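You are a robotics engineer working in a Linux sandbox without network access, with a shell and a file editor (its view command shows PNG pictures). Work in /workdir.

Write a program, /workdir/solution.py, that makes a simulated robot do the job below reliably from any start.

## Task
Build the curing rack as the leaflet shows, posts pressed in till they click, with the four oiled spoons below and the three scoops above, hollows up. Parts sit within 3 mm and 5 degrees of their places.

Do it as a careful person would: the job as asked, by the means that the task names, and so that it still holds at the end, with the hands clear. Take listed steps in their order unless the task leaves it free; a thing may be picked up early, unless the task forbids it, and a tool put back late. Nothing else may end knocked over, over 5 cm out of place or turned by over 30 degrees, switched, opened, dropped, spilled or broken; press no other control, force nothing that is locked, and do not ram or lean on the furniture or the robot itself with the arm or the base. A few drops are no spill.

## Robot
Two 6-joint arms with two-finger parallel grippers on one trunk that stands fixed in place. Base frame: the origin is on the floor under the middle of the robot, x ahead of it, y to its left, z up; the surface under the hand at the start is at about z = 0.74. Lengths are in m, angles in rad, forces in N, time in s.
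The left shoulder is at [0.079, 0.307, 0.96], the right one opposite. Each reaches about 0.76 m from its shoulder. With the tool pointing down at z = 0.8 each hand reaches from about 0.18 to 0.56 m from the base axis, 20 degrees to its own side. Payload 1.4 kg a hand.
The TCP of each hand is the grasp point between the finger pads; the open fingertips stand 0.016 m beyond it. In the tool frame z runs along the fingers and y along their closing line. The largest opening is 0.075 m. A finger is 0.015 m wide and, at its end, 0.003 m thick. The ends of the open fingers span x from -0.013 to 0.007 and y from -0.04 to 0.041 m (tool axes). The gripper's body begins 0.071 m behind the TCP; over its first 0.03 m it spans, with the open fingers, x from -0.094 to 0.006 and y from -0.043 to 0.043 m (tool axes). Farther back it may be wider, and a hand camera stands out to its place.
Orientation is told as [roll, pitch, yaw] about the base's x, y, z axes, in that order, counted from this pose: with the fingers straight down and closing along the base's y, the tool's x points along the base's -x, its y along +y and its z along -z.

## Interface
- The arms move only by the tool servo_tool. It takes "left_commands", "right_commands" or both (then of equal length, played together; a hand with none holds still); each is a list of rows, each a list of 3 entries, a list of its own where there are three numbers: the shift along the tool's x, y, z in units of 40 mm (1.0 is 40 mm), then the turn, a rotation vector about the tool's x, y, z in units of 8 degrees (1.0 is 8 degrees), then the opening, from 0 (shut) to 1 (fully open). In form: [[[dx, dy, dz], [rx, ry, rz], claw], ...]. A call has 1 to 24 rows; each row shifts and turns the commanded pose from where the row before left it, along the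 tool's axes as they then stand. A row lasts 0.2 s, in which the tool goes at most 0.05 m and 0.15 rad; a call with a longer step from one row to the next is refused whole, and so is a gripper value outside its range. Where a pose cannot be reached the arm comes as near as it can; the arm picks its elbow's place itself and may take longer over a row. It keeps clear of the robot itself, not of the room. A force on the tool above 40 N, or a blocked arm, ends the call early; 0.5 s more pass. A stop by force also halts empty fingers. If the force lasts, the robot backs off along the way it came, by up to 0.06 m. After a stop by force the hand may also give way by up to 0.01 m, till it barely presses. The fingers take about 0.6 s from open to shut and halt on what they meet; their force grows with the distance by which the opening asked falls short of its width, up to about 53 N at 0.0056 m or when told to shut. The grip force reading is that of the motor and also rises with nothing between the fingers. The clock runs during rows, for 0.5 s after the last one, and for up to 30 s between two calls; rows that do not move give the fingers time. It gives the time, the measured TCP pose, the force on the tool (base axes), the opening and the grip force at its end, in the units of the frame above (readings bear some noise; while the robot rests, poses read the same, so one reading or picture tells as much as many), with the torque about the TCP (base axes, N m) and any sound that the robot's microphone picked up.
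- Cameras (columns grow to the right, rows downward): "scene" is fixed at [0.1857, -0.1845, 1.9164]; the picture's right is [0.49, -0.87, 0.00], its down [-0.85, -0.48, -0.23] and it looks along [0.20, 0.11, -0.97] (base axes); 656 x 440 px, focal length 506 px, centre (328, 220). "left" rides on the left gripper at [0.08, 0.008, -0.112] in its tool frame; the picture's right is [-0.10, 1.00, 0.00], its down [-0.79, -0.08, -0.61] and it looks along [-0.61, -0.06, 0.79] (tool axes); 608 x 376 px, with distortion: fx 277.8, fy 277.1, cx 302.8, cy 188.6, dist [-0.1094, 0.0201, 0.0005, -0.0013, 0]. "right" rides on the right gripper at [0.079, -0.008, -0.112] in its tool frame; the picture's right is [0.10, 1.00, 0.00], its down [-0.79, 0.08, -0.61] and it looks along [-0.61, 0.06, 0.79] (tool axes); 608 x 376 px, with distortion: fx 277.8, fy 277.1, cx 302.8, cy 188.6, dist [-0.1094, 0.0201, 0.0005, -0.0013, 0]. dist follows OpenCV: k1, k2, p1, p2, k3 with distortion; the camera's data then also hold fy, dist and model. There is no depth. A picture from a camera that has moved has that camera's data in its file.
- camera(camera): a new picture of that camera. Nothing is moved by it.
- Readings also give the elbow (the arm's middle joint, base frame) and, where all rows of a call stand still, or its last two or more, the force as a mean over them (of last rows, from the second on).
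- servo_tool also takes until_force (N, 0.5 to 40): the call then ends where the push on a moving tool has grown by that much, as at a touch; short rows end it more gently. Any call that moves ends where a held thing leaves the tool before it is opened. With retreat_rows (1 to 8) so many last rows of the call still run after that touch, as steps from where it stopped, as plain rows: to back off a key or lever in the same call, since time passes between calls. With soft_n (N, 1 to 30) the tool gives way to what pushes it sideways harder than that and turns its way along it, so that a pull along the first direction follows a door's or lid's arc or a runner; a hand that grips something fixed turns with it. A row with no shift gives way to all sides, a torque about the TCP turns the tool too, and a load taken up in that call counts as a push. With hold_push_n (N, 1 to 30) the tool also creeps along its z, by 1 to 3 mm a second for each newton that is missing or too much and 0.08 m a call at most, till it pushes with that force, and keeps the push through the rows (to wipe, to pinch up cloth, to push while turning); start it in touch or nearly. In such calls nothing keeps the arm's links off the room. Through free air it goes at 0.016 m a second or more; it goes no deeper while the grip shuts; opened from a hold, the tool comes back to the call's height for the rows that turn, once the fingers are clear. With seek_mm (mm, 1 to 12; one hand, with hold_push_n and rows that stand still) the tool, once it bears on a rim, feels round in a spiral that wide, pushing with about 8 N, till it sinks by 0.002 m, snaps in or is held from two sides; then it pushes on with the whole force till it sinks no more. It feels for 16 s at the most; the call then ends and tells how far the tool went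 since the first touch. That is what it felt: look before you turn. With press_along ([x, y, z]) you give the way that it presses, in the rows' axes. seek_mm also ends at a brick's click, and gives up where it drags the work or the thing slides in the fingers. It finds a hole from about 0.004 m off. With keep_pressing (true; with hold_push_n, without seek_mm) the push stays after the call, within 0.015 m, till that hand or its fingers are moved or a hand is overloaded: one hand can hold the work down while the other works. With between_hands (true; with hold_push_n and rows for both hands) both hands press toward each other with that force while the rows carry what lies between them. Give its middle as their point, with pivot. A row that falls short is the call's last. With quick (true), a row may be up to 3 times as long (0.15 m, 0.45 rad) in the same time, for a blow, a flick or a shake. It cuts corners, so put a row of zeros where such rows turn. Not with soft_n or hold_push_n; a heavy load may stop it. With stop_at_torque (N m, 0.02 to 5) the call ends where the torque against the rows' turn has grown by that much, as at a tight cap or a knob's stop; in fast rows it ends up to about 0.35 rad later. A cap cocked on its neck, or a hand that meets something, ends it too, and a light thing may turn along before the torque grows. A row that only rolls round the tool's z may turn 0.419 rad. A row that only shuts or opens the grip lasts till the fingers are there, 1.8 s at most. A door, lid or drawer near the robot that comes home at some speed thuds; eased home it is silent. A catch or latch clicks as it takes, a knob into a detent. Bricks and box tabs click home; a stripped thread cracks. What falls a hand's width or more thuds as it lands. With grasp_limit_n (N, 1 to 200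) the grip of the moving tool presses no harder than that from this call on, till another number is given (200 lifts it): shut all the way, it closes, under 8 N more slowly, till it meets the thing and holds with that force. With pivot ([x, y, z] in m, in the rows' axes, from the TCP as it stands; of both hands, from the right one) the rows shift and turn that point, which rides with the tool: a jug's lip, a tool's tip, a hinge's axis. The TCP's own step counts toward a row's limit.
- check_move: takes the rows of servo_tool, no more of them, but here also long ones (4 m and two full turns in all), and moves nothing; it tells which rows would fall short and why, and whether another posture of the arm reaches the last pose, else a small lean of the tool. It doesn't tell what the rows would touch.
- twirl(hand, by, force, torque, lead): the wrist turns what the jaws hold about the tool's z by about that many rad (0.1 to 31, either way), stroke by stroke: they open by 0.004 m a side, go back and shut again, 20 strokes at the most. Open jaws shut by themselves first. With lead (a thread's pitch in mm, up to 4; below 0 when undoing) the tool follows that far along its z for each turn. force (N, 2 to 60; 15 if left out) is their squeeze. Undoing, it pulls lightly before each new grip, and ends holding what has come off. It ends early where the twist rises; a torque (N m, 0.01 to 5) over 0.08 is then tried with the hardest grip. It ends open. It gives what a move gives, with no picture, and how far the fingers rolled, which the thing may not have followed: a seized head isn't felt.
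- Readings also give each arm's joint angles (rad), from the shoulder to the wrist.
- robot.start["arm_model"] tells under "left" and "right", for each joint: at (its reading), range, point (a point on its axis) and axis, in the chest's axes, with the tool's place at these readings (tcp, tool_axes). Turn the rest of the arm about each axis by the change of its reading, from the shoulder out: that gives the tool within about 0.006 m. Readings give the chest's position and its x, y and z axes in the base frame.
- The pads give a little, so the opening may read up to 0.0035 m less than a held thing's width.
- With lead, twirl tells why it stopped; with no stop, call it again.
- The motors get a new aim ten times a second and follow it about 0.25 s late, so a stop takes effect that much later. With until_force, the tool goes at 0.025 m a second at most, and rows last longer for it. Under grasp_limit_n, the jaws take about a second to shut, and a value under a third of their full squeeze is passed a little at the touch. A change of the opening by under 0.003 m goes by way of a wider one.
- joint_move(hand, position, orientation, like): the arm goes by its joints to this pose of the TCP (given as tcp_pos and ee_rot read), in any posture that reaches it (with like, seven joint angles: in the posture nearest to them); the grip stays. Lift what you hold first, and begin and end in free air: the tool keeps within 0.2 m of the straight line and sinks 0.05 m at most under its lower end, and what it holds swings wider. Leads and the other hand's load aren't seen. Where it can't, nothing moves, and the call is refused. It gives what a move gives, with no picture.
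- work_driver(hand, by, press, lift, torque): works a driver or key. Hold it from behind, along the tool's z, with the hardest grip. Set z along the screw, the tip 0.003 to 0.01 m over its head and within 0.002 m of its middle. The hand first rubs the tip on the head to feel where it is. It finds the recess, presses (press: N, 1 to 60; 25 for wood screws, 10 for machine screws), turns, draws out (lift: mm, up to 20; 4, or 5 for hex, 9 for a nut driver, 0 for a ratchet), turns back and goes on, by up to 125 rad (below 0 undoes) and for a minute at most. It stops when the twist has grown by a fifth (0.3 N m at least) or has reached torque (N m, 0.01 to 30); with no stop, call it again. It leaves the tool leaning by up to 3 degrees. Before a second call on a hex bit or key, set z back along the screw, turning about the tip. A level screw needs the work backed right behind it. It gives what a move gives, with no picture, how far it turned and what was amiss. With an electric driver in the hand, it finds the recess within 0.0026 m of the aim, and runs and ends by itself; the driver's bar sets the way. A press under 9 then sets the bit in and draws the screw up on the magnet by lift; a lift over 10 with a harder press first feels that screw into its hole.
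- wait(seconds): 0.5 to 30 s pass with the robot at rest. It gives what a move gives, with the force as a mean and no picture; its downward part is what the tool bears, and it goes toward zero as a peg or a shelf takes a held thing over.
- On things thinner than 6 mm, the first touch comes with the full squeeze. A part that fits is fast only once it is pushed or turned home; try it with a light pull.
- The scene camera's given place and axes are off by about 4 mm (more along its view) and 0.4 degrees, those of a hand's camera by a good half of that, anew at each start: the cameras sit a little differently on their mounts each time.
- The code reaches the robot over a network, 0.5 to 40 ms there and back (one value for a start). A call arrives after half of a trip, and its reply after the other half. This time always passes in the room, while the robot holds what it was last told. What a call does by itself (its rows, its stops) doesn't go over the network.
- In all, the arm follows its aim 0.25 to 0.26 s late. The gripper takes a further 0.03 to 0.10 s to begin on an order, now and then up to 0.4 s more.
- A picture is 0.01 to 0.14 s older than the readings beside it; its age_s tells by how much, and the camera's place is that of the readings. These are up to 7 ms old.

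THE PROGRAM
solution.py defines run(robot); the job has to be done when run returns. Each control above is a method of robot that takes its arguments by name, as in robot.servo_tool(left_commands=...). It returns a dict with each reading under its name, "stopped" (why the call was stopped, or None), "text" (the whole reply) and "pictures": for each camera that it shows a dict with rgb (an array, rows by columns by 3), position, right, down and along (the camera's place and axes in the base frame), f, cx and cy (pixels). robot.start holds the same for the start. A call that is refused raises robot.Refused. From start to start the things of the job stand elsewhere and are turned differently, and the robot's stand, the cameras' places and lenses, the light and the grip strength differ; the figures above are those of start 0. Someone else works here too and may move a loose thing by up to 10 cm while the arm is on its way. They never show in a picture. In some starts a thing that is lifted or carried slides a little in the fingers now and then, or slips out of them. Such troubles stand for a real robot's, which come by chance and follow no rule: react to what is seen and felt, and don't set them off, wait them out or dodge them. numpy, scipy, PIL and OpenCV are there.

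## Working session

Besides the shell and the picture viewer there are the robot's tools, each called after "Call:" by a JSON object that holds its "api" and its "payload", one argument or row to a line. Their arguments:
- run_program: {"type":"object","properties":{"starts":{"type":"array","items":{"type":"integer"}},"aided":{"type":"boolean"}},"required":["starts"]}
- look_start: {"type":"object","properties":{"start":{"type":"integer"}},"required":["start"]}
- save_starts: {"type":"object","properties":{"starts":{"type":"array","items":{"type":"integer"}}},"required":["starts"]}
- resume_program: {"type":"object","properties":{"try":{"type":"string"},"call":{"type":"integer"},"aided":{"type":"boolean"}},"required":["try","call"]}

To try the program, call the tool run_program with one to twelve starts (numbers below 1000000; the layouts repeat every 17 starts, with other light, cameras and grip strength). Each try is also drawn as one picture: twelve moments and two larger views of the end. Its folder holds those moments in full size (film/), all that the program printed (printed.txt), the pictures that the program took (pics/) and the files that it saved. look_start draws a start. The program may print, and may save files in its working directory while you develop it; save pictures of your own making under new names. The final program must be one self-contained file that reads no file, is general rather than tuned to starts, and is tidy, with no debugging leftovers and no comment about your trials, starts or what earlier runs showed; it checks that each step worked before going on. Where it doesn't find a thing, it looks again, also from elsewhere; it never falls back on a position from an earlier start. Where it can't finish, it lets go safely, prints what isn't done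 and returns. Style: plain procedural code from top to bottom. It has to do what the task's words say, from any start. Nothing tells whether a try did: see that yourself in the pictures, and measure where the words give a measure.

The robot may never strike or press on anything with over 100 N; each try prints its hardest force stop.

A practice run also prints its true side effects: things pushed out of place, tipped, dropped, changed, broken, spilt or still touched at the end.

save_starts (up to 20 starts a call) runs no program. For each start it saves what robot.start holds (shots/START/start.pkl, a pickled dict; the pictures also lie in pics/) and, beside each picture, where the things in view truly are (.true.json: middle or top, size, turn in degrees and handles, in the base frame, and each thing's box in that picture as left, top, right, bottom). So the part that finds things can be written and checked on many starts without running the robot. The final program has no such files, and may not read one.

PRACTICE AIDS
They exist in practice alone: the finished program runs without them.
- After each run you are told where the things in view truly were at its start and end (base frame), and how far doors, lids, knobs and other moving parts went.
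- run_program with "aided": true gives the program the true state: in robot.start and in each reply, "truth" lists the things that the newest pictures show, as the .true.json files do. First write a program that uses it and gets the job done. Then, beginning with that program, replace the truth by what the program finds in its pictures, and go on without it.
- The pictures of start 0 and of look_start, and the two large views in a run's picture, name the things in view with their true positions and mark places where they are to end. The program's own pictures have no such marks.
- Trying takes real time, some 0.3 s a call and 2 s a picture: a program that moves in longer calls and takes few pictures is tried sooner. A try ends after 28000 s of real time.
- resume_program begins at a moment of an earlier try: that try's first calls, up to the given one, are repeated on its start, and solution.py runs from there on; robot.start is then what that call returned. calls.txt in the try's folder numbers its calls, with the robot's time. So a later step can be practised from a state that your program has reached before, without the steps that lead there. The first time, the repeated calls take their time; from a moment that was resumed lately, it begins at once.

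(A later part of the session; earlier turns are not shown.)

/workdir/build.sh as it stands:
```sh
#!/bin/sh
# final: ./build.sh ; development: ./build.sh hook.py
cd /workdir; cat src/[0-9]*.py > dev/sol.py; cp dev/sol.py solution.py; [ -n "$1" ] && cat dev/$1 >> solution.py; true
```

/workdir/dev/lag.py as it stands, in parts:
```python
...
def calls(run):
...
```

View /workdir/v/last.png

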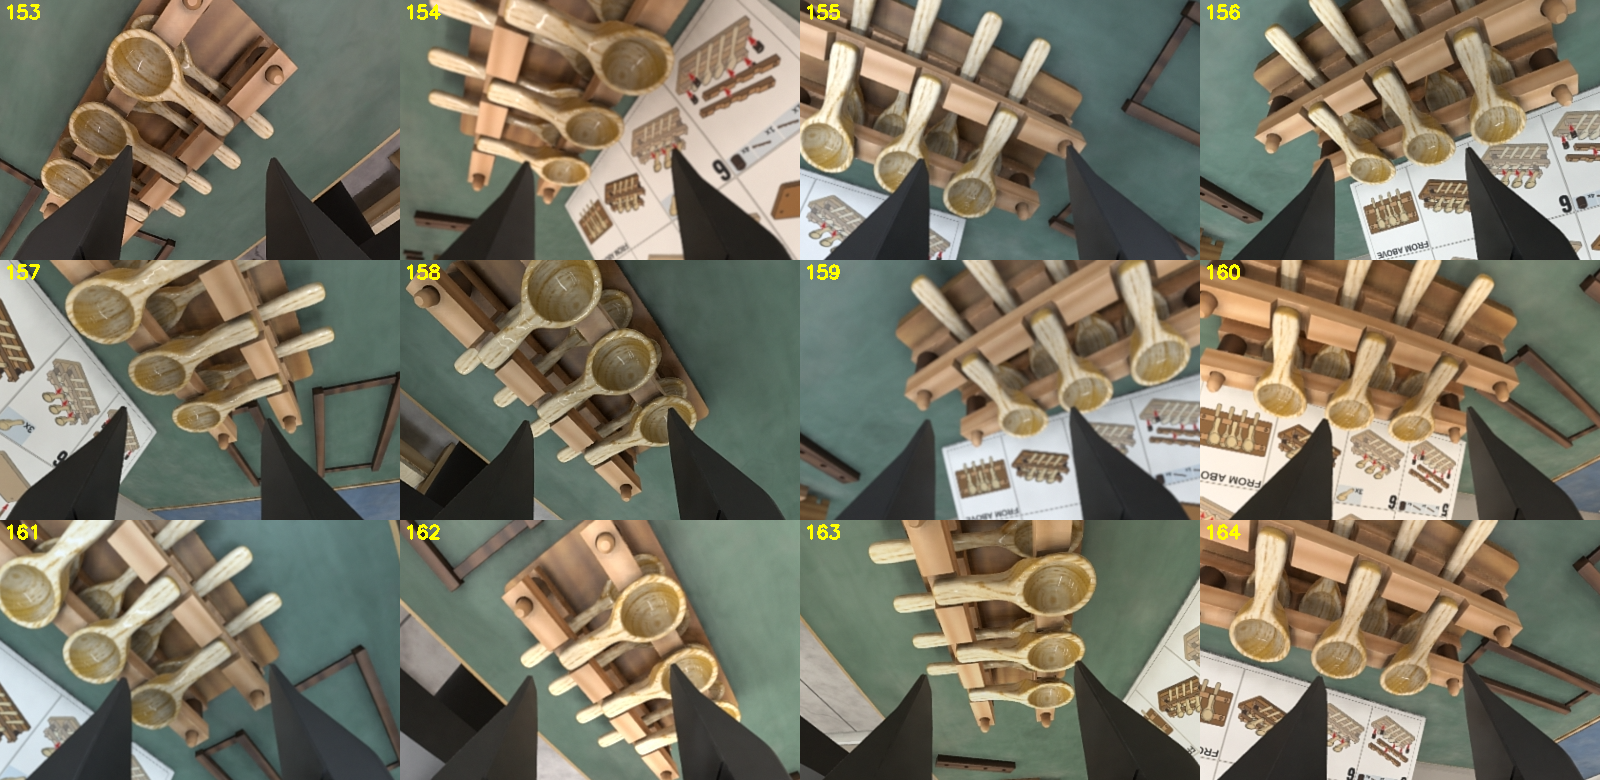

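Call:
{"api": "run_program", "payload": {
  "starts": [165,166,167,168,169,5010,70018,123456,400023,654321,777790,999998],
  "aided": false
}}

```text
start 165: the program ran to its end; ended at 1391 s after 975 calls; force stops 0; side effects: none; picture: runs/025_start165/film.png
truly, at the start (base frame, m): drip board middle [0.516, -0.023, 0.749], turned -89.0 degrees; spacer middle [0.353, 0.119, 0.753], turned -175.0 degrees; spacer middle [0.312, -0.081, 0.753], turned -156.0 degrees; spacer middle [0.3, 0.021, 0.753], turned -178.0 degrees; spacer middle [0.34, -0.025, 0.753], turned -47.0 degrees; spoon handle comb middle [0.395, -0.312, 0.751], turned 2.0 degrees; spoon bowl comb middle [0.43, -0.195, 0.751], turned 0.0 degrees; oiled spoon middle [0.324, 0.476, 0.76], turned -5.0 degrees; oiled spoon middle [0.354, 0.386, 0.76], turned -8.0 degrees; oiled spoon middle [0.345, 0.318, 0.76], turned -8.0 degrees; oiled spoon middle [0.345, 0.233, 0.76], turned -19.0 degrees; scoop handle comb middle [0.423, -0.242, 0.751], turned -4.0 degrees; scoop bowl comb middle [0.465, -0.398, 0.751], turned -8.0 degrees; oiled scoop middle [0.526, 0.478, 0.755], turned -81.0 degrees; oiled scoop middle [0.646, 0.375, 0.75], turned -78.0 degrees; oiled scoop middle [0.519, 0.285, 0.756], turned -115.0 degrees
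truly, at the end (base frame, m): drip board middle [0.517, -0.023, 0.749], turned -89.0 degrees; spacer middle [0.559, -0.144, 0.793], turned -162.0 degrees; spacer middle [0.554, 0.101, 0.793], turned -175.0 degrees; spacer middle [0.48, -0.146, 0.793], turned -148.0 degrees; spacer middle [0.476, 0.099, 0.793], turned -86.0 degrees; spoon handle comb middle [0.478, -0.023, 0.769], turned 91.0 degrees; spoon bowl comb middle [0.556, -0.022, 0.769], turned 91.0 degrees; oiled spoon middle [0.501, -0.046, 0.778], turned 1.0 degrees; oiled spoon middle [0.5, -0.097, 0.778], turned 1.0 degrees; oiled spoon middle [0.498, 0.053, 0.778], turned 1.0 degrees; oiled spoon middle [0.5, 0.003, 0.778], turned 1.0 degrees; scoop handle comb middle [0.478, -0.023, 0.817], turned 91.0 degrees; scoop bowl comb middle [0.555, -0.021, 0.817], turned 91.0 degrees; oiled scoop middle [0.527, -0.088, 0.83], turned 0.0 degrees; oiled scoop middle [0.525, 0.044, 0.83], turned 1.0 degrees; oiled scoop middle [0.525, -0.022, 0.83], turned 0.0 degrees
The rack is built.

start 166: the program ran to its end; ended at 1501 s after 1058 calls; force stops 0; side effects: none; picture: runs/025_start166/film.png
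truly, at the start (base frame, m): drip board middle [0.472, 0.036, 0.749], turned -82.0 degrees; spacer middle [0.319, 0.081, 0.753], turned 180.0 degrees; spacer middle [0.305, 0.136, 0.753], turned 41.0 degrees; spacer middle [0.235, 0.095, 0.753], turned 112.0 degrees; spacer middle [0.344, 0.009, 0.753], turned 170.0 degrees; spoon handle comb middle [0.397, -0.253, 0.751], turned -1.0 degrees; spoon bowl comb middle [0.345, -0.164, 0.751], turned 2.0 degrees; oiled spoon middle [0.308, 0.489, 0.76], turned -6.0 degrees; oiled spoon middle [0.301, 0.421, 0.76], turned -6.0 degrees; oiled spoon middle [0.293, 0.352, 0.76], turned -6.0 degrees; oiled spoon middle [0.286, 0.283, 0.76], turned -6.0 degrees; scoop handle comb middle [0.431, -0.211, 0.751], turned 0.0 degrees; scoop bowl comb middle [0.366, -0.34, 0.751], turned 3.0 degrees; oiled scoop middle [0.48, 0.558, 0.758], turned 29.0 degrees; oiled scoop middle [0.507, 0.446, 0.756], turned -81.0 degrees; oiled scoop middle [0.511, 0.325, 0.764], turned 7.0 degrees
truly, at the end (base frame, m): drip board middle [0.473, 0.037, 0.749], turned -82.0 degrees; spacer middle [0.451, -0.089, 0.793], turned 173.0 degrees; spacer middle [0.495, 0.164, 0.793], turned -8.0 degrees; spacer middle [0.527, -0.078, 0.793], turned 29.0 degrees; spacer middle [0.418, 0.152, 0.793], turned 116.0 degrees; spoon handle comb middle [0.434, 0.031, 0.769], turned 98.0 degrees; spoon bowl comb middle [0.512, 0.043, 0.769], turned -82.0 degrees; oiled spoon middle [0.465, -0.04, 0.778], turned 8.0 degrees; oiled spoon middle [0.457, 0.01, 0.778], turned 9.0 degrees; oiled spoon middle [0.446, 0.109, 0.778], turned 9.0 degrees; oiled spoon middle [0.451, 0.059, 0.778], turned 8.0 degrees; scoop handle comb middle [0.434, 0.032, 0.817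], turned 98.0 degrees; scoop bowl comb middle [0.511, 0.044, 0.817], turned 98.0 degrees; oiled scoop middle [0.475, 0.104, 0.83], turned 8.0 degrees; oiled scoop middle [0.491, -0.027, 0.83], turned 7.0 degrees; oiled scoop middle [0.482, 0.04, 0.83], turned 8.0 degrees
The rack is built.

start 167: the program ran to its end; ended at 1335 s after 932 calls; force stops 0; side effects: none; picture: runs/025_start167/film.png
truly, at the start (base frame, m): drip board middle [0.416, 0.044, 0.749], turned -93.0 degrees; spacer middle [0.302, 0.187, 0.753], turned -152.0 degrees; spacer middle [0.296, 0.138, 0.753], turned -72.0 degrees; spacer middle [0.241, 0.179, 0.753], turned 43.0 degrees; spacer middle [0.565, -0.004, 0.753], turned -80.0 degrees; spoon handle comb middle [0.347, -0.302, 0.751], turned 179.0 degrees; spoon bowl comb middle [0.336, -0.17, 0.751], turned 4.0 degrees; oiled spoon middle [0.316, 0.541, 0.76], turned -174.0 degrees; oiled spoon middle [0.334, 0.447, 0.76], turned -3.0 degrees; oiled spoon middle [0.232, 0.018, 0.746], turned 77.0 degrees; oiled spoon middle [0.327, 0.309, 0.76], turned -3.0 degrees; scoop handle comb middle [0.378, -0.243, 0.751], turned -4.0 degrees; scoop bowl comb middle [0.39, -0.478, 0.751], turned -12.0 degrees; oiled scoop middle [0.535, 0.54, 0.75], turned -27.0 degrees; oiled scoop middle [0.492, 0.415, 0.75], turned 98.0 degrees; oiled scoop middle [0.561, 0.206, 0.75], turned 89.0 degrees
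truly, at the end (base frame, m): drip board middle [0.416, 0.044, 0.749], turned -93.0 degrees; spacer middle [0.46, 0.165, 0.793], turned -171.0 degrees; spacer middle [0.449, -0.08, 0.793], turned -151.0 degrees; spacer middle [0.382, 0.169, 0.793], turned 8.0 degrees; spacer middle [0.37, -0.075, 0.793], turned -144.0 degrees; spoon handle comb middle [0.377, 0.047, 0.769], turned -92.0 degrees; spoon bowl comb middle [0.454, 0.043, 0.769], turned 87.0 degrees; oiled spoon middle [0.397, 0.021, 0.778], turned -3.0 degrees; oiled spoon middle [0.4, 0.07, 0.778], turned -3.0 degrees; oiled spoon middle [0.395, -0.029, 0.778], turned -3.0 degrees; oiled spoon middle [0.4, 0.121, 0.778], turned -2.0 degrees; scoop handle comb middle [0.376, 0.048, 0.817], turned 87.0 degrees; scoop bowl comb middle [0.454, 0.043, 0.817], turned 87.0 degrees; oiled scoop middle [0.425, 0.045, 0.83], turned -3.0 degrees; oiled scoop middle [0.423, -0.022, 0.83], turned -4.0 degrees; oiled scoop middle [0.427, 0.112, 0.83], turned -4.0 degrees
The rack is built.

start 168: the program ran to its end; ended at 1330 s after 944 calls; force stops 0; side effects: none; picture: runs/025_start168/film.png
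truly, at the start (base frame, m): drip board middle [0.436, 0.135, 0.749], turned -91.0 degrees; spacer middle [0.233, 0.237, 0.753], turned 171.0 degrees; spacer middle [0.233, 0.196, 0.753], turned -1.0 degrees; spacer middle [0.308, 0.013, 0.753], turned -39.0 degrees; spacer middle [0.552, 0.191, 0.753], turned 38.0 degrees; spoon handle comb middle [0.383, -0.147, 0.751], turned 1.0 degrees; spoon bowl comb middle [0.356, -0.035, 0.751], turned 0.0 degrees; oiled spoon middle [0.303, 0.642, 0.754], turned -141.0 degrees; oiled spoon middle [0.31, 0.528, 0.76], turned 6.0 degrees; oiled spoon middle [0.317, 0.459, 0.76], turned 6.0 degrees; oiled spoon middle [0.324, 0.39, 0.76], turned 6.0 degrees; scoop handle comb middle [0.383, -0.095, 0.751], turned -4.0 degrees; scoop bowl comb middle [0.412, -0.395, 0.751], turned -174.0 degrees; oiled scoop middle [0.595, 0.625, 0.75], turned -123.0 degrees; oiled scoop middle [0.492, 0.519, 0.754], turned -90.0 degrees; oiled scoop middle [0.509, 0.41, 0.764], turned -1.0 degrees
truly, at the end (base frame, m): drip board middle [0.436, 0.136, 0.749], turned -91.0 degrees; spacer middle [0.477, 0.257, 0.793], turned -149.0 degrees; spacer middle [0.399, 0.259, 0.793], turned -58.0 degrees; spacer middle [0.395, 0.015, 0.793], turned -85.0 degrees; spacer middle [0.473, 0.014, 0.793], turned -39.0 degrees; spoon handle comb middle [0.397, 0.137, 0.769], turned 89.0 degrees; spoon bowl comb middle [0.475, 0.136, 0.769], turned -91.0 degrees; oiled spoon middle [0.419, 0.161, 0.778], turned -1.0 degrees; oiled spoon middle [0.419, 0.111, 0.778], turned 0.0 degrees; oiled spoon middle [0.419, 0.211, 0.778], turned -1.0 degrees; oiled spoon middle [0.417, 0.061, 0.778], turned -1.0 degrees; scoop handle comb middle [0.398,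 0.137, 0.817], turned -91.0 degrees; scoop bowl comb middle [0.475, 0.136, 0.817], turned -91.0 degrees; oiled scoop middle [0.444, 0.07, 0.83], turned -2.0 degrees; oiled scoop middle [0.446, 0.136, 0.83], turned -1.0 degrees; oiled scoop middle [0.448, 0.202, 0.83], turned -1.0 degrees
The rack is built.

start 169: the program ran to its end; ended at 1520 s after 1070 calls; force stops 0; side effects: none; picture: runs/025_start169/film.png
truly, at the start (base frame, m): drip board middle [0.48, -0.05, 0.749], turned -90.0 degrees; spacer middle [0.334, -0.097, 0.753], turned 110.0 degrees; spacer middle [0.267, -0.302, 0.753], turned -14.0 degrees; spacer middle [0.283, -0.063, 0.753], turned -83.0 degrees; spacer middle [0.287, -0.163, 0.753], turned 74.0 degrees; spoon handle comb middle [0.43, -0.357, 0.751], turned 0.0 degrees; spoon bowl comb middle [0.429, -0.231, 0.751], turned 2.0 degrees; oiled spoon middle [0.356, 0.452, 0.746], turned 22.0 degrees; oiled spoon middle [0.454, 0.327, 0.76], turned -28.0 degrees; oiled spoon middle [0.421, 0.266, 0.76], turned -28.0 degrees; oiled spoon middle [0.389, 0.205, 0.76], turned -28.0 degrees; scoop handle comb middle [0.473, -0.296, 0.751], turned 178.0 degrees; scoop bowl comb middle [0.45, -0.438, 0.751], turned 5.0 degrees; oiled scoop middle [0.644, 0.422, 0.754], turned 97.0 degrees; oiled scoop middle [0.73, 0.251, 0.75], turned -74.0 degrees; oiled scoop middle [0.618, 0.166, 0.754], turned 96.0 degrees
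truly, at the end (base frame, m): drip board middle [0.48, -0.049, 0.749], turned -90.0 degrees; spacer middle [0.518, -0.172, 0.793], turned 169.0 degrees; spacer middle [0.441, -0.172, 0.793], turned 103.0 degrees; spoon handle comb middle [0.441, -0.05, 0.769], turned 90.0 degrees; spoon bowl comb middle [0.518, -0.049, 0.769], turned 90.0 degrees; oiled spoon middle [0.462, 0.026, 0.778], turned 0.0 degrees; oiled spoon middle [0.462, -0.075, 0.778], turned 0.0 degrees; oiled spoon middle [0.463, -0.024, 0.778], turned 0.0 degrees; oiled spoon middle [0.463, -0.124, 0.778], turned 0.0 degrees; scoop handle comb middle [0.44, -0.05, 0.817], turned -90.0 degrees; scoop bowl comb middle [0.518, -0.05, 0.817], turned 91.0 degrees; oiled scoop middle [0.489, -0.05, 0.83], turned -1.0 degrees; oiled scoop middle [0.489, 0.017, 0.83], turned 0.0 degrees; oiled scoop middle [0.489, -0.115, 0.83], turned 1.0 degrees; rack post middle [0.441, -0.172, 0.795], turned -151.0 degrees; rack post middle [0.518, -0.172, 0.795], turned -75.0 degrees
The rack is built.

start 5010: the program ran to its end; ended at 1315 s after 931 calls; force stops 0; side effects: none; picture: runs/025_start5010/film.png
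truly, at the start (base frame, m): drip board middle [0.516, -0.023, 0.749], turned -89.0 degrees; spacer middle [0.353, 0.119, 0.753], turned -175.0 degrees; spacer middle [0.312, -0.081, 0.753], turned -156.0 degrees; spacer middle [0.3, 0.021, 0.753], turned -178.0 degrees; spacer middle [0.34, -0.025, 0.753], turned -47.0 degrees; spoon handle comb middle [0.395, -0.312, 0.751], turned 2.0 degrees; spoon bowl comb middle [0.43, -0.195, 0.751], turned 0.0 degrees; oiled spoon middle [0.324, 0.476, 0.76], turned -5.0 degrees; oiled spoon middle [0.354, 0.386, 0.76], turned -8.0 degrees; oiled spoon middle [0.345, 0.318, 0.76], turned -8.0 degrees; oiled spoon middle [0.345, 0.233, 0.76], turned -19.0 degrees; scoop handle comb middle [0.423, -0.242, 0.751], turned -4.0 degrees; scoop bowl comb middle [0.465, -0.398, 0.751], turned -8.0 degrees; oiled scoop middle [0.526, 0.478, 0.755], turned -81.0 degrees; oiled scoop middle [0.646, 0.375, 0.75], turned -78.0 degrees; oiled scoop middle [0.519, 0.285, 0.756], turned -115.0 degrees
truly, at the end (base frame, m): drip board middle [0.517, -0.023, 0.749], turned -89.0 degrees; spacer middle [0.559, -0.145, 0.793], turned -160.0 degrees; spacer middle [0.476, 0.099, 0.793], turned 171.0 degrees; spacer middle [0.48, -0.146, 0.793], turned -133.0 degrees; spacer middle [0.553, 0.099, 0.793], turned -66.0 degrees; spoon handle comb middle [0.478, -0.023, 0.769], turned 91.0 degrees; spoon bowl comb middle [0.556, -0.021, 0.769], turned 91.0 degrees; oiled spoon middle [0.498, -0.048, 0.778], turned 2.0 degrees; oiled spoon middle [0.502, -0.097, 0.778], turned 1.0 degrees; oiled spoon middle [0.499, 0.052, 0.778], turned 2.0 degrees; oiled spoon middle [0.499, 0.001, 0.778], turned 1.0 degrees; scoop handle comb middle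 [0.478, -0.023, 0.817], turned 91.0 degrees; scoop bowl comb middle [0.556, -0.023, 0.817], turned 91.0 degrees; oiled scoop middle [0.528, -0.088, 0.83], turned 0.0 degrees; oiled scoop middle [0.526, 0.044, 0.83], turned 1.0 degrees; oiled scoop middle [0.526, -0.022, 0.83], turned 0.0 degrees
The rack is built.

start 70018: the program ran to its end; ended at 1360 s after 943 calls; force stops 0; side effects: none; picture: runs/025_start70018/film.png
truly, at the start (base frame, m): drip board middle [0.516, -0.023, 0.749], turned -89.0 degrees; spacer middle [0.353, 0.119, 0.753], turned -175.0 degrees; spacer middle [0.312, -0.081, 0.753], turned -156.0 degrees; spacer middle [0.3, 0.021, 0.753], turned -178.0 degrees; spacer middle [0.34, -0.025, 0.753], turned -47.0 degrees; spoon handle comb middle [0.395, -0.312, 0.751], turned 2.0 degrees; spoon bowl comb middle [0.43, -0.195, 0.751], turned 0.0 degrees; oiled spoon middle [0.324, 0.476, 0.76], turned -5.0 degrees; oiled spoon middle [0.354, 0.386, 0.76], turned -8.0 degrees; oiled spoon middle [0.345, 0.318, 0.76], turned -8.0 degrees; oiled spoon middle [0.345, 0.233, 0.76], turned -19.0 degrees; scoop handle comb middle [0.423, -0.242, 0.751], turned -4.0 degrees; scoop bowl comb middle [0.465, -0.398, 0.751], turned -8.0 degrees; oiled scoop middle [0.526, 0.478, 0.755], turned -81.0 degrees; oiled scoop middle [0.646, 0.375, 0.75], turned -78.0 degrees; oiled scoop middle [0.519, 0.285, 0.756], turned -115.0 degrees
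truly, at the end (base frame, m): drip board middle [0.517, -0.023, 0.749], turned -89.0 degrees; spacer middle [0.48, -0.147, 0.793], turned -111.0 degrees; spacer middle [0.558, -0.145, 0.793], turned -161.0 degrees; spacer middle [0.553, 0.1, 0.793], turned -75.0 degrees; spoon handle comb middle [0.478, -0.024, 0.769], turned 92.0 degrees; spoon bowl comb middle [0.556, -0.022, 0.769], turned 91.0 degrees; oiled spoon middle [0.498, 0.053, 0.778], turned 1.0 degrees; oiled spoon middle [0.501, -0.097, 0.778], turned 1.0 degrees; oiled spoon middle [0.501, -0.049, 0.778], turned 1.0 degrees; oiled spoon middle [0.498, 0.003, 0.778], turned 1.0 degrees; scoop handle comb middle [0.478, -0.024, 0.817], turned 91.0 degrees; scoop bowl comb middle [0.556, -0.022, 0.817], turned 91.0 degrees; oiled scoop middle [0.527, -0.088, 0.83], turned 0.0 degrees; oiled scoop middle [0.524, 0.043, 0.83], turned 1.0 degrees; oiled scoop middle [0.526, -0.023, 0.83], turned 0.0 degrees; rack post middle [0.558, -0.145, 0.795], turned -149.0 degrees
The rack is built.

start 123456: the program ran to its end; ended at 1744 s after 1268 calls; force stops 0; side effects: none; picture: runs/025_start123456/film.png
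truly, at the start (base frame, m): drip board middle [0.43, 0.1, 0.749], turned -90.0 degrees; spacer middle [0.308, 0.209, 0.753], turned -131.0 degrees; spacer middle [0.316, 0.022, 0.753], turned -100.0 degrees; spacer middle [0.54, 0.06, 0.753], turned 12.0 degrees; spacer middle [0.223, -0.006, 0.753], turned 54.0 degrees; spoon handle comb middle [0.377, -0.252, 0.751], turned -170.0 degrees; spoon bowl comb middle [0.38, -0.095, 0.751], turned 0.0 degrees; oiled spoon middle [0.289, 0.586, 0.746], turned -170.0 degrees; oiled spoon middle [0.322, 0.472, 0.76], turned 10.0 degrees; oiled spoon middle [0.29, 0.392, 0.76], turned 4.0 degrees; oiled spoon middle [0.241, 0.118, 0.746], turned 83.0 degrees; scoop handle comb middle [0.389, -0.168, 0.751], turned -9.0 degrees; scoop bowl comb middle [0.42, -0.406, 0.751], turned 179.0 degrees; oiled scoop middle [0.582, 0.633, 0.75], turned -69.0 degrees; oiled scoop middle [0.612, 0.419, 0.75], turned 166.0 degrees; oiled scoop middle [0.509, 0.361, 0.764], turned -7.0 degrees
truly, at the end (base frame, m): drip board middle [0.43, 0.1, 0.749], turned -90.0 degrees; spacer middle [0.391, -0.022, 0.793], turned -23.0 degrees; spacer middle [0.469, -0.021, 0.793], turned -65.0 degrees; spoon handle comb middle [0.391, 0.1, 0.769], turned -90.0 degrees; spoon bowl comb middle [0.469, 0.101, 0.769], turned -90.0 degrees; oiled spoon middle [0.412, 0.026, 0.778], turned 0.0 degrees; oiled spoon middle [0.413, 0.076, 0.778], turned 0.0 degrees; oiled spoon middle [0.413, 0.175, 0.778], turned 0.0 degrees; oiled spoon middle [0.411, 0.126, 0.778], turned -1.0 degrees; scoop handle comb middle [0.391, 0.1, 0.817], turned 90.0 degrees; scoop bowl comb middle [0.469, 0.1, 0.817], turned -90.0 degrees; oiled scoop middle [0.441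, 0.167, 0.83], turned 0.0 degrees; oiled scoop middle [0.44, 0.035, 0.83], turned 0.0 degrees; oiled scoop middle [0.439, 0.102, 0.83], turned 0.0 degrees; rack post middle [0.391, -0.021, 0.795], turned -120.0 degrees; rack post middle [0.469, -0.022, 0.795], turned -75.0 degrees
The rack is built.

start 400023: the program ran to its end; ended at 1175 s after 823 calls; force stops 0; side effects: none; picture: runs/025_start400023/film.png
truly, at the start (base frame, m): drip board middle [0.472, 0.036, 0.749], turned -82.0 degrees; spacer middle [0.319, 0.081, 0.753], turned 180.0 degrees; spacer middle [0.305, 0.136, 0.753], turned 41.0 degrees; spacer middle [0.235, 0.095, 0.753], turned 112.0 degrees; spacer middle [0.344, 0.009, 0.753], turned 170.0 degrees; spoon handle comb middle [0.397, -0.253, 0.751], turned -1.0 degrees; spoon bowl comb middle [0.345, -0.164, 0.751], turned 2.0 degrees; oiled spoon middle [0.308, 0.489, 0.76], turned -6.0 degrees; oiled spoon middle [0.301, 0.421, 0.76], turned -6.0 degrees; oiled spoon middle [0.293, 0.352, 0.76], turned -6.0 degrees; oiled spoon middle [0.286, 0.283, 0.76], turned -6.0 degrees; scoop handle comb middle [0.431, -0.211, 0.751], turned 0.0 degrees; scoop bowl comb middle [0.366, -0.34, 0.751], turned 3.0 degrees; oiled scoop middle [0.48, 0.558, 0.758], turned 29.0 degrees; oiled scoop middle [0.507, 0.446, 0.756], turned -81.0 degrees; oiled scoop middle [0.511, 0.325, 0.764], turned 7.0 degrees
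truly, at the end (base frame, m): drip board middle [0.472, 0.036, 0.749], turned -82.0 degrees; spacer middle [0.45, -0.09, 0.793], turned 171.0 degrees; spacer middle [0.494, 0.163, 0.793], turned -11.0 degrees; spacer middle [0.527, -0.079, 0.793], turned 27.0 degrees; spacer middle [0.417, 0.153, 0.793], turned 121.0 degrees; spoon handle comb middle [0.434, 0.031, 0.769], turned 98.0 degrees; spoon bowl comb middle [0.511, 0.042, 0.769], turned -82.0 degrees; oiled spoon middle [0.465, -0.04, 0.778], turned 8.0 degrees; oiled spoon middle [0.457, 0.01, 0.778], turned 9.0 degrees; oiled spoon middle [0.445, 0.108, 0.778], turned 8.0 degrees; oiled spoon middle [0.451, 0.06, 0.778], turned 8.0 degrees; scoop handle comb middle [0.433, 0.032, 0.817], turned 98.0 degrees; scoop bowl comb middle [0.51, 0.043, 0.817], turned 98.0 degrees; oiled scoop middle [0.483, 0.039, 0.83], turned 8.0 degrees; oiled scoop middle [0.49, -0.027, 0.83], turned 7.0 degrees; oiled scoop middle [0.471, 0.104, 0.83], turned 8.0 degrees
The rack is built.

start 654321: the program ran to its end; ended at 1362 s after 940 calls; force stops 0; side effects: none; picture: runs/025_start654321/film.png
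truly, at the start (base frame, m): drip board middle [0.473, 0.036, 0.749], turned -87.0 degrees; spacer middle [0.331, 0.073, 0.753], turned 139.0 degrees; spacer middle [0.587, 0.063, 0.753], turned -110.0 degrees; spacer middle [0.34, -0.049, 0.753], turned -13.0 degrees; spacer middle [0.267, 0.108, 0.753], turned -179.0 degrees; spoon handle comb middle [0.457, -0.25, 0.751], turned -4.0 degrees; spoon bowl comb middle [0.434, -0.144, 0.751], turned 0.0 degrees; oiled spoon middle [0.341, 0.548, 0.746], turned -175.0 degrees; oiled spoon middle [0.354, 0.397, 0.76], turned 2.0 degrees; oiled spoon middle [0.357, 0.328, 0.76], turned 2.0 degrees; oiled spoon middle [0.36, 0.259, 0.76], turned 2.0 degrees; scoop handle comb middle [0.495, -0.191, 0.751], turned 1.0 degrees; scoop bowl comb middle [0.427, -0.303, 0.751], turned 2.0 degrees; oiled scoop middle [0.571, 0.584, 0.75], turned -70.0 degrees; oiled scoop middle [0.591, 0.43, 0.755], turned -94.0 degrees; oiled scoop middle [0.538, 0.302, 0.764], turned -2.0 degrees
truly, at the end (base frame, m): drip board middle [0.473, 0.037, 0.749], turned -87.0 degrees; spacer middle [0.506, 0.161, 0.793], turned 84.0 degrees; spacer middle [0.44, -0.086, 0.793], turned -180.0 degrees; spacer middle [0.518, -0.083, 0.793], turned 137.0 degrees; spacer middle [0.428, 0.157, 0.793], turned 143.0 degrees; spoon handle comb middle [0.434, 0.035, 0.769], turned 93.0 degrees; spoon bowl comb middle [0.513, 0.038, 0.769], turned -87.0 degrees; oiled spoon middle [0.46, -0.039, 0.778], turned 3.0 degrees; oiled spoon middle [0.453, 0.061, 0.778], turned 3.0 degrees; oiled spoon middle [0.457, 0.011, 0.778], turned 3.0 degrees; oiled spoon middle [0.452, 0.112, 0.778], turned 3.0 degrees; scoop handle comb middle [0.433, 0.036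, 0.817], turned 93.0 degrees; scoop bowl comb middle [0.512, 0.04, 0.817], turned 93.0 degrees; oiled scoop middle [0.483, 0.038, 0.83], turned 3.0 degrees; oiled scoop middle [0.478, 0.104, 0.83], turned 3.0 degrees; oiled scoop middle [0.486, -0.028, 0.83], turned 4.0 degrees
The rack is built.

start 777790: the program ran to its end; ended at 1243 s after 780 calls; force stops 1, the hardest at 61 N; side effects: none; picture: runs/025_start777790/film.png
truly, at the start (base frame, m): drip board middle [0.492, 0.034, 0.749], turned -91.0 degrees; spacer middle [0.314, 0.229, 0.753], turned 162.0 degrees; spacer middle [0.387, 0.165, 0.753], turned 89.0 degrees; spacer middle [0.276, 0.013, 0.753], turned -103.0 degrees; spacer middle [0.284, -0.038, 0.753], turned -21.0 degrees; spoon handle comb middle [0.442, -0.263, 0.751], turned -4.0 degrees; spoon bowl comb middle [0.428, -0.148, 0.751], turned 1.0 degrees; oiled spoon middle [0.293, 0.473, 0.746], turned -90.0 degrees; oiled spoon middle [0.432, 0.425, 0.76], turned -2.0 degrees; oiled spoon middle [0.429, 0.356, 0.76], turned -2.0 degrees; oiled spoon middle [0.427, 0.287, 0.76], turned -2.0 degrees; scoop handle comb middle [0.414, -0.193, 0.751], turned -2.0 degrees; scoop bowl comb middle [0.493, -0.318, 0.751], turned -2.0 degrees; oiled scoop middle [0.691, 0.478, 0.75], turned -118.0 degrees; oiled scoop middle [0.598, 0.369, 0.764], turned -4.0 degrees; oiled scoop middle [0.587, 0.477, 0.758], turned -77.0 degrees
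truly, at the end (base frame, m): drip board middle [0.434, -0.008, 0.749], turned -67.0 degrees; spacer middle [0.314, 0.229, 0.753], turned 162.0 degrees; spacer middle [0.368, 0.159, 0.753], turned 92.0 degrees; spacer middle [0.276, 0.013, 0.753], turned -103.0 degrees; spacer middle [0.284, -0.038, 0.753], turned -21.0 degrees; spoon handle comb middle [0.442, -0.263, 0.751], turned -4.0 degrees; spoon bowl comb middle [0.434, -0.182, 0.751], turned -1.0 degrees; oiled spoon middle [0.293, 0.473, 0.746], turned -90.0 degrees; oiled spoon middle [0.432, 0.425, 0.76], turned -2.0 degrees; oiled spoon middle [0.429, 0.356, 0.76], turned -2.0 degrees; oiled spoon middle [0.427, 0.287, 0.76], turned -2.0 degrees; scoop handle comb middle [0.415, -0.203, 0.751], turned -1.0 degrees; scoop bowl comb middle [0.493, -0.318, 0.751], turned -2.0 degrees; oiled scoop middle [0.691, 0.478, 0.75], turned -118.0 degrees; oiled scoop middle [0.598, 0.369, 0.764], turned -4.0 degrees; oiled scoop middle [0.587, 0.477, 0.758], turned -77.0 degrees
These steps are not done: spoon bowl comb, spoon handle comb, spoon, spacer, scoop bowl comb, scoop handle comb, scoop.

start 999998: the program ran to its end; ended at 1323 s after 893 calls; force stops 0; side effects: none; picture: runs/025_start999998/film.png
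truly, at the start (base frame, m): drip board middle [0.503, 0.202, 0.749], turned 92.0 degrees; spacer middle [0.249, 0.35, 0.753], turned 1.0 degrees; spacer middle [0.384, 0.153, 0.753], turned 126.0 degrees; spacer middle [0.308, 0.127, 0.753], turned 131.0 degrees; spacer middle [0.49, -0.153, 0.753], turned -145.0 degrees; spoon handle comb middle [0.38, -0.103, 0.751], turned 0.0 degrees; spoon bowl comb middle [0.381, 0.019, 0.751], turned -3.0 degrees; oiled spoon middle [0.424, 0.72, 0.746], turned -26.0 degrees; oiled spoon middle [0.336, 0.562, 0.76], turned -1.0 degrees; oiled spoon middle [0.296, 0.271, 0.746], turned 173.0 degrees; oiled spoon middle [0.309, 0.412, 0.76], turned 0.0 degrees; scoop handle comb middle [0.332, -0.059, 0.751], turned -1.0 degrees; scoop bowl comb middle [0.443, -0.322, 0.751], turned -160.0 degrees; oiled scoop middle [0.575, 0.624, 0.764], turned 70.0 degrees; oiled scoop middle [0.328, 0.478, 0.758], turned 174.0 degrees; oiled scoop middle [0.537, 0.392, 0.765], turned 8.0 degrees
truly, at the end (base frame, m): drip board middle [0.503, 0.202, 0.749], turned 92.0 degrees; spacer middle [0.537, 0.326, 0.793], turned -144.0 degrees; spacer middle [0.545, 0.082, 0.793], turned 99.0 degrees; spacer middle [0.459, 0.324, 0.793], turned 74.0 degrees; spoon handle comb middle [0.464, 0.201, 0.769], turned -88.0 degrees; spoon bowl comb middle [0.542, 0.204, 0.769], turned 92.0 degrees; oiled spoon middle [0.482, 0.277, 0.778], turned 2.0 degrees; oiled spoon middle [0.486, 0.176, 0.778], turned 2.0 degrees; oiled spoon middle [0.487, 0.127, 0.778], turned 3.0 degrees; oiled spoon middle [0.484, 0.226, 0.778], turned 2.0 degrees; scoop handle comb middle [0.463, 0.201, 0.817], turned -89.0 degrees; scoop bowl comb middle [0.54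, 0.204, 0.817], turned -88.0 degrees; oiled scoop middle [0.515, 0.138, 0.83], turned 1.0 degrees; oiled scoop middle [0.509, 0.269, 0.83], turned 2.0 degrees; oiled scoop middle [0.512, 0.203, 0.83], turned 2.0 degrees; rack post middle [0.537, 0.326, 0.795], turned -28.0 degrees
The rack is built.
```

View /workdir/runs/025_start777790/film.png

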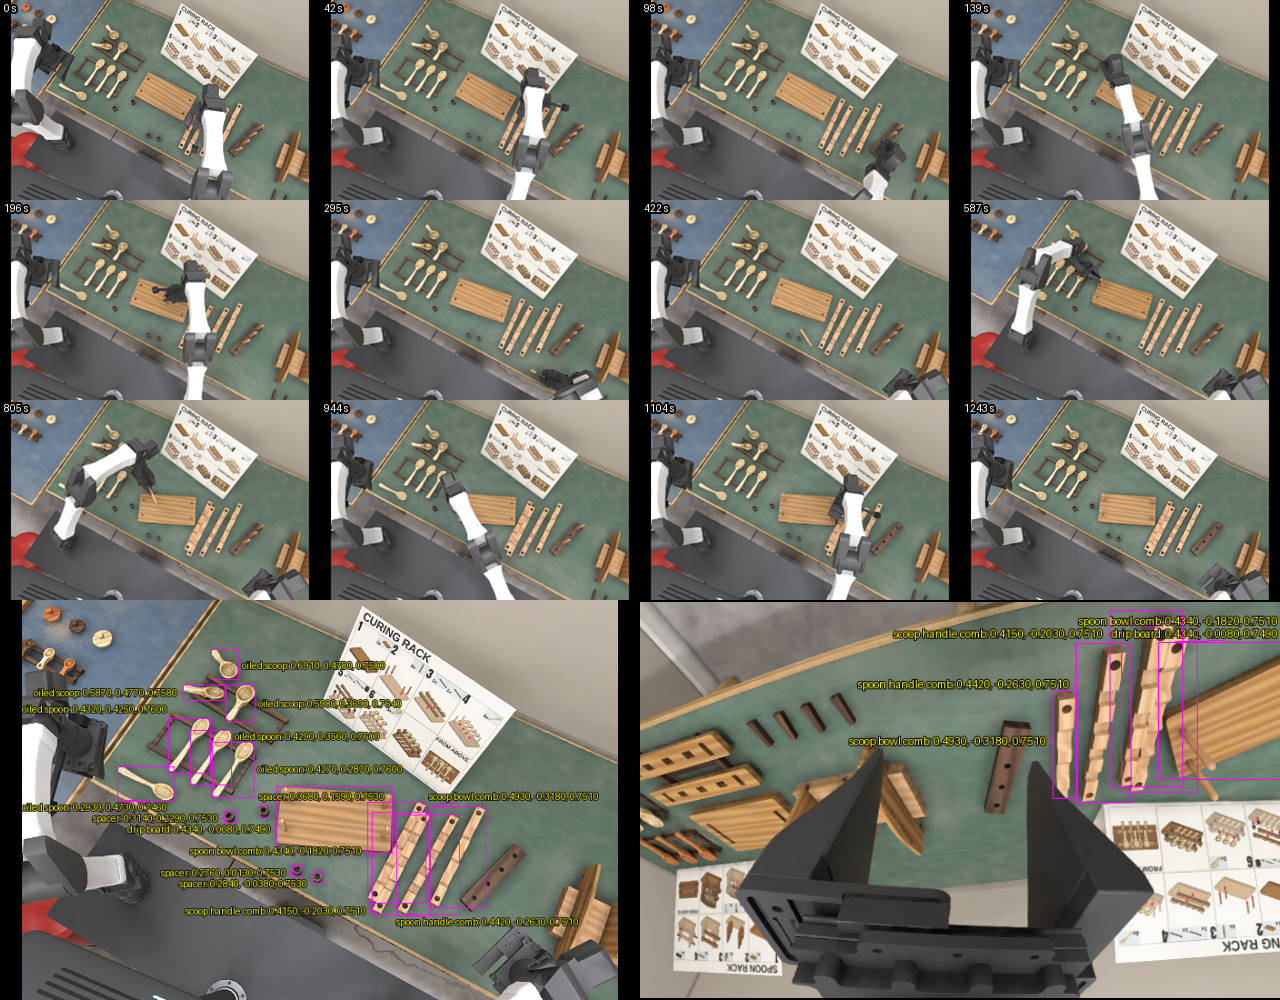

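```bash
cd /workdir; cp solution.py dev/solution_v6_24tries.py; cp -r src dev/src_v6; grep -v -E 's (camera|servo_tool)$' runs/025_start777790/calls.txt | head; ls runs/025_start777790/pics/*.png | wc -l; ls runs/025_start777790/pics | head -8
```

```text
198
000_left.json
000_left.png
000_right.json
000_right.png
000_scene.json
000_scene.png
005_left.json
005_left.png
```

```bash
cd /workdir; cat > dev/mont.py <<'E'
import cv2,glob,sys,numpy as np,re
d='/workdir/runs/'+sys.argv[1]; a,b,s=map(int,sys.argv[2:5])
fs=sorted([f for f in glob.glob(d+'/pics/*.png')],key=lambda f:int(re.findall(r'(\d+)_\w+\.png',f)[0]))
T={int(l.split()[0]):l.split()[1] for l in open(d+'/calls.txt')}
ims=[]
for f in fs[a:b:s]:
    n=int(re.findall(r'(\d+)_\w+\.png',f)[0]); im=cv2.imread(f)[20:260,150:450].copy()
    cv2.putText(im,f"{n}{f[-8]} {T.get(n-1)}",(4,18),0,.5,(0,255,255),2); ims.append(im)
while len(ims)%5: ims.append(ims[0]*0)
cv2.imwrite('/workdir/v/m.png',np.vstack([np.hstack(ims[i:i+5]) for i in range(0,len(ims),5)]))
E
python3 dev/mont.py 025_start777790 19 39 1; ./build.sh hook.py
```

```text
(no output)
```

View /workdir/v/m.png

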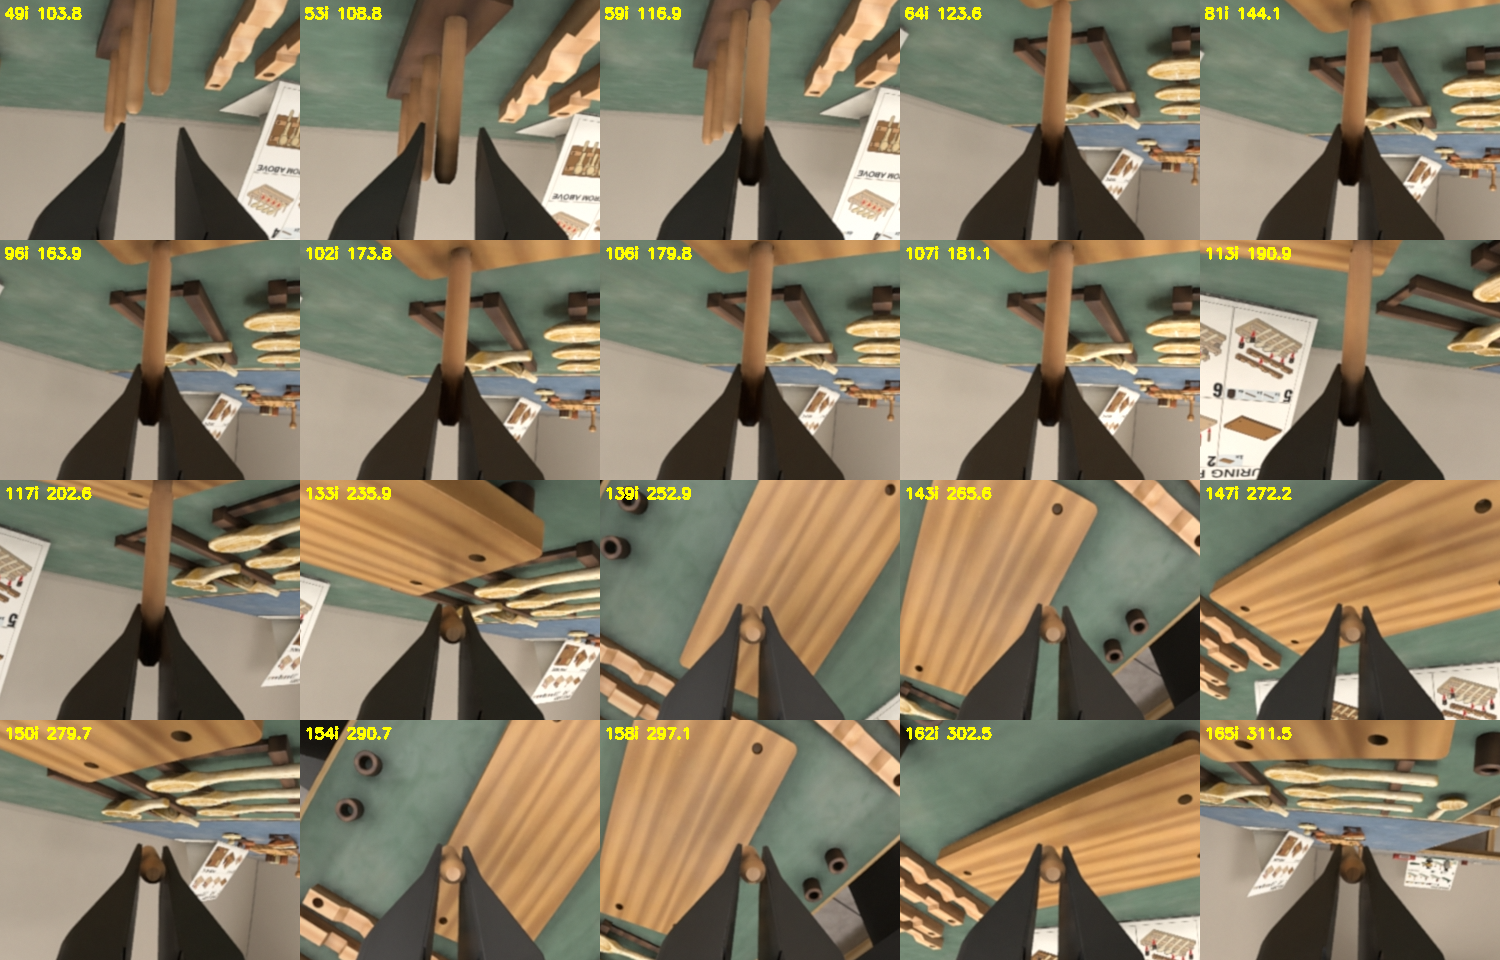

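Call:
{"api": "run_program", "payload": {
  "starts": [777790],
  "aided": true
}}

```text
start 777790: the program ran to its end; ended at 1327 s after 898 calls; force stops 0; side effects: none; picture: runs/026_start777790/film.png
truly, at the start (base frame, m): drip board middle [0.492, 0.034, 0.749], turned -91.0 degrees; spacer middle [0.314, 0.229, 0.753], turned 162.0 degrees; spacer middle [0.387, 0.165, 0.753], turned 89.0 degrees; spacer middle [0.276, 0.013, 0.753], turned -103.0 degrees; spacer middle [0.284, -0.038, 0.753], turned -21.0 degrees; spoon handle comb middle [0.442, -0.263, 0.751], turned -4.0 degrees; spoon bowl comb middle [0.428, -0.148, 0.751], turned 1.0 degrees; oiled spoon middle [0.293, 0.473, 0.746], turned -90.0 degrees; oiled spoon middle [0.432, 0.425, 0.76], turned -2.0 degrees; oiled spoon middle [0.429, 0.356, 0.76], turned -2.0 degrees; oiled spoon middle [0.427, 0.287, 0.76], turned -2.0 degrees; scoop handle comb middle [0.414, -0.193, 0.751], turned -2.0 degrees; scoop bowl comb middle [0.493, -0.318, 0.751], turned -2.0 degrees; oiled scoop middle [0.691, 0.478, 0.75], turned -118.0 degrees; oiled scoop middle [0.598, 0.369, 0.764], turned -4.0 degrees; oiled scoop middle [0.587, 0.477, 0.758], turned -77.0 degrees
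truly, at the end (base frame, m): drip board middle [0.493, 0.034, 0.749], turned -91.0 degrees; spacer middle [0.533, 0.155, 0.793], turned -93.0 degrees; spacer middle [0.53, -0.089, 0.793], turned 106.0 degrees; spacer middle [0.451, -0.088, 0.793], turned 25.0 degrees; spoon handle comb middle [0.454, 0.035, 0.769], turned 89.0 degrees; spoon bowl comb middle [0.532, 0.034, 0.769], turned 89.0 degrees; oiled spoon middle [0.475, -0.04, 0.778], turned -2.0 degrees; oiled spoon middle [0.476, 0.059, 0.778], turned -1.0 degrees; oiled spoon middle [0.475, 0.01, 0.778], turned -1.0 degrees; oiled spoon middle [0.477, 0.11, 0.778], turned -1.0 degrees; scoop handle comb middle [0.453, 0.035, 0.817], turned 89.0 degrees; scoop bowl comb middle [0.531, 0.033, 0.817], turned 90.0 degrees; oiled scoop middle [0.501, -0.032, 0.83], turned -2.0 degrees; oiled scoop middle [0.502, 0.034, 0.83], turned -1.0 degrees; oiled scoop middle [0.504, 0.101, 0.83], turned -1.0 degrees; rack post middle [0.533, 0.156, 0.795], turned -135.0 degrees
The rack is built.
cpu 94 calls 898 looks 219
```

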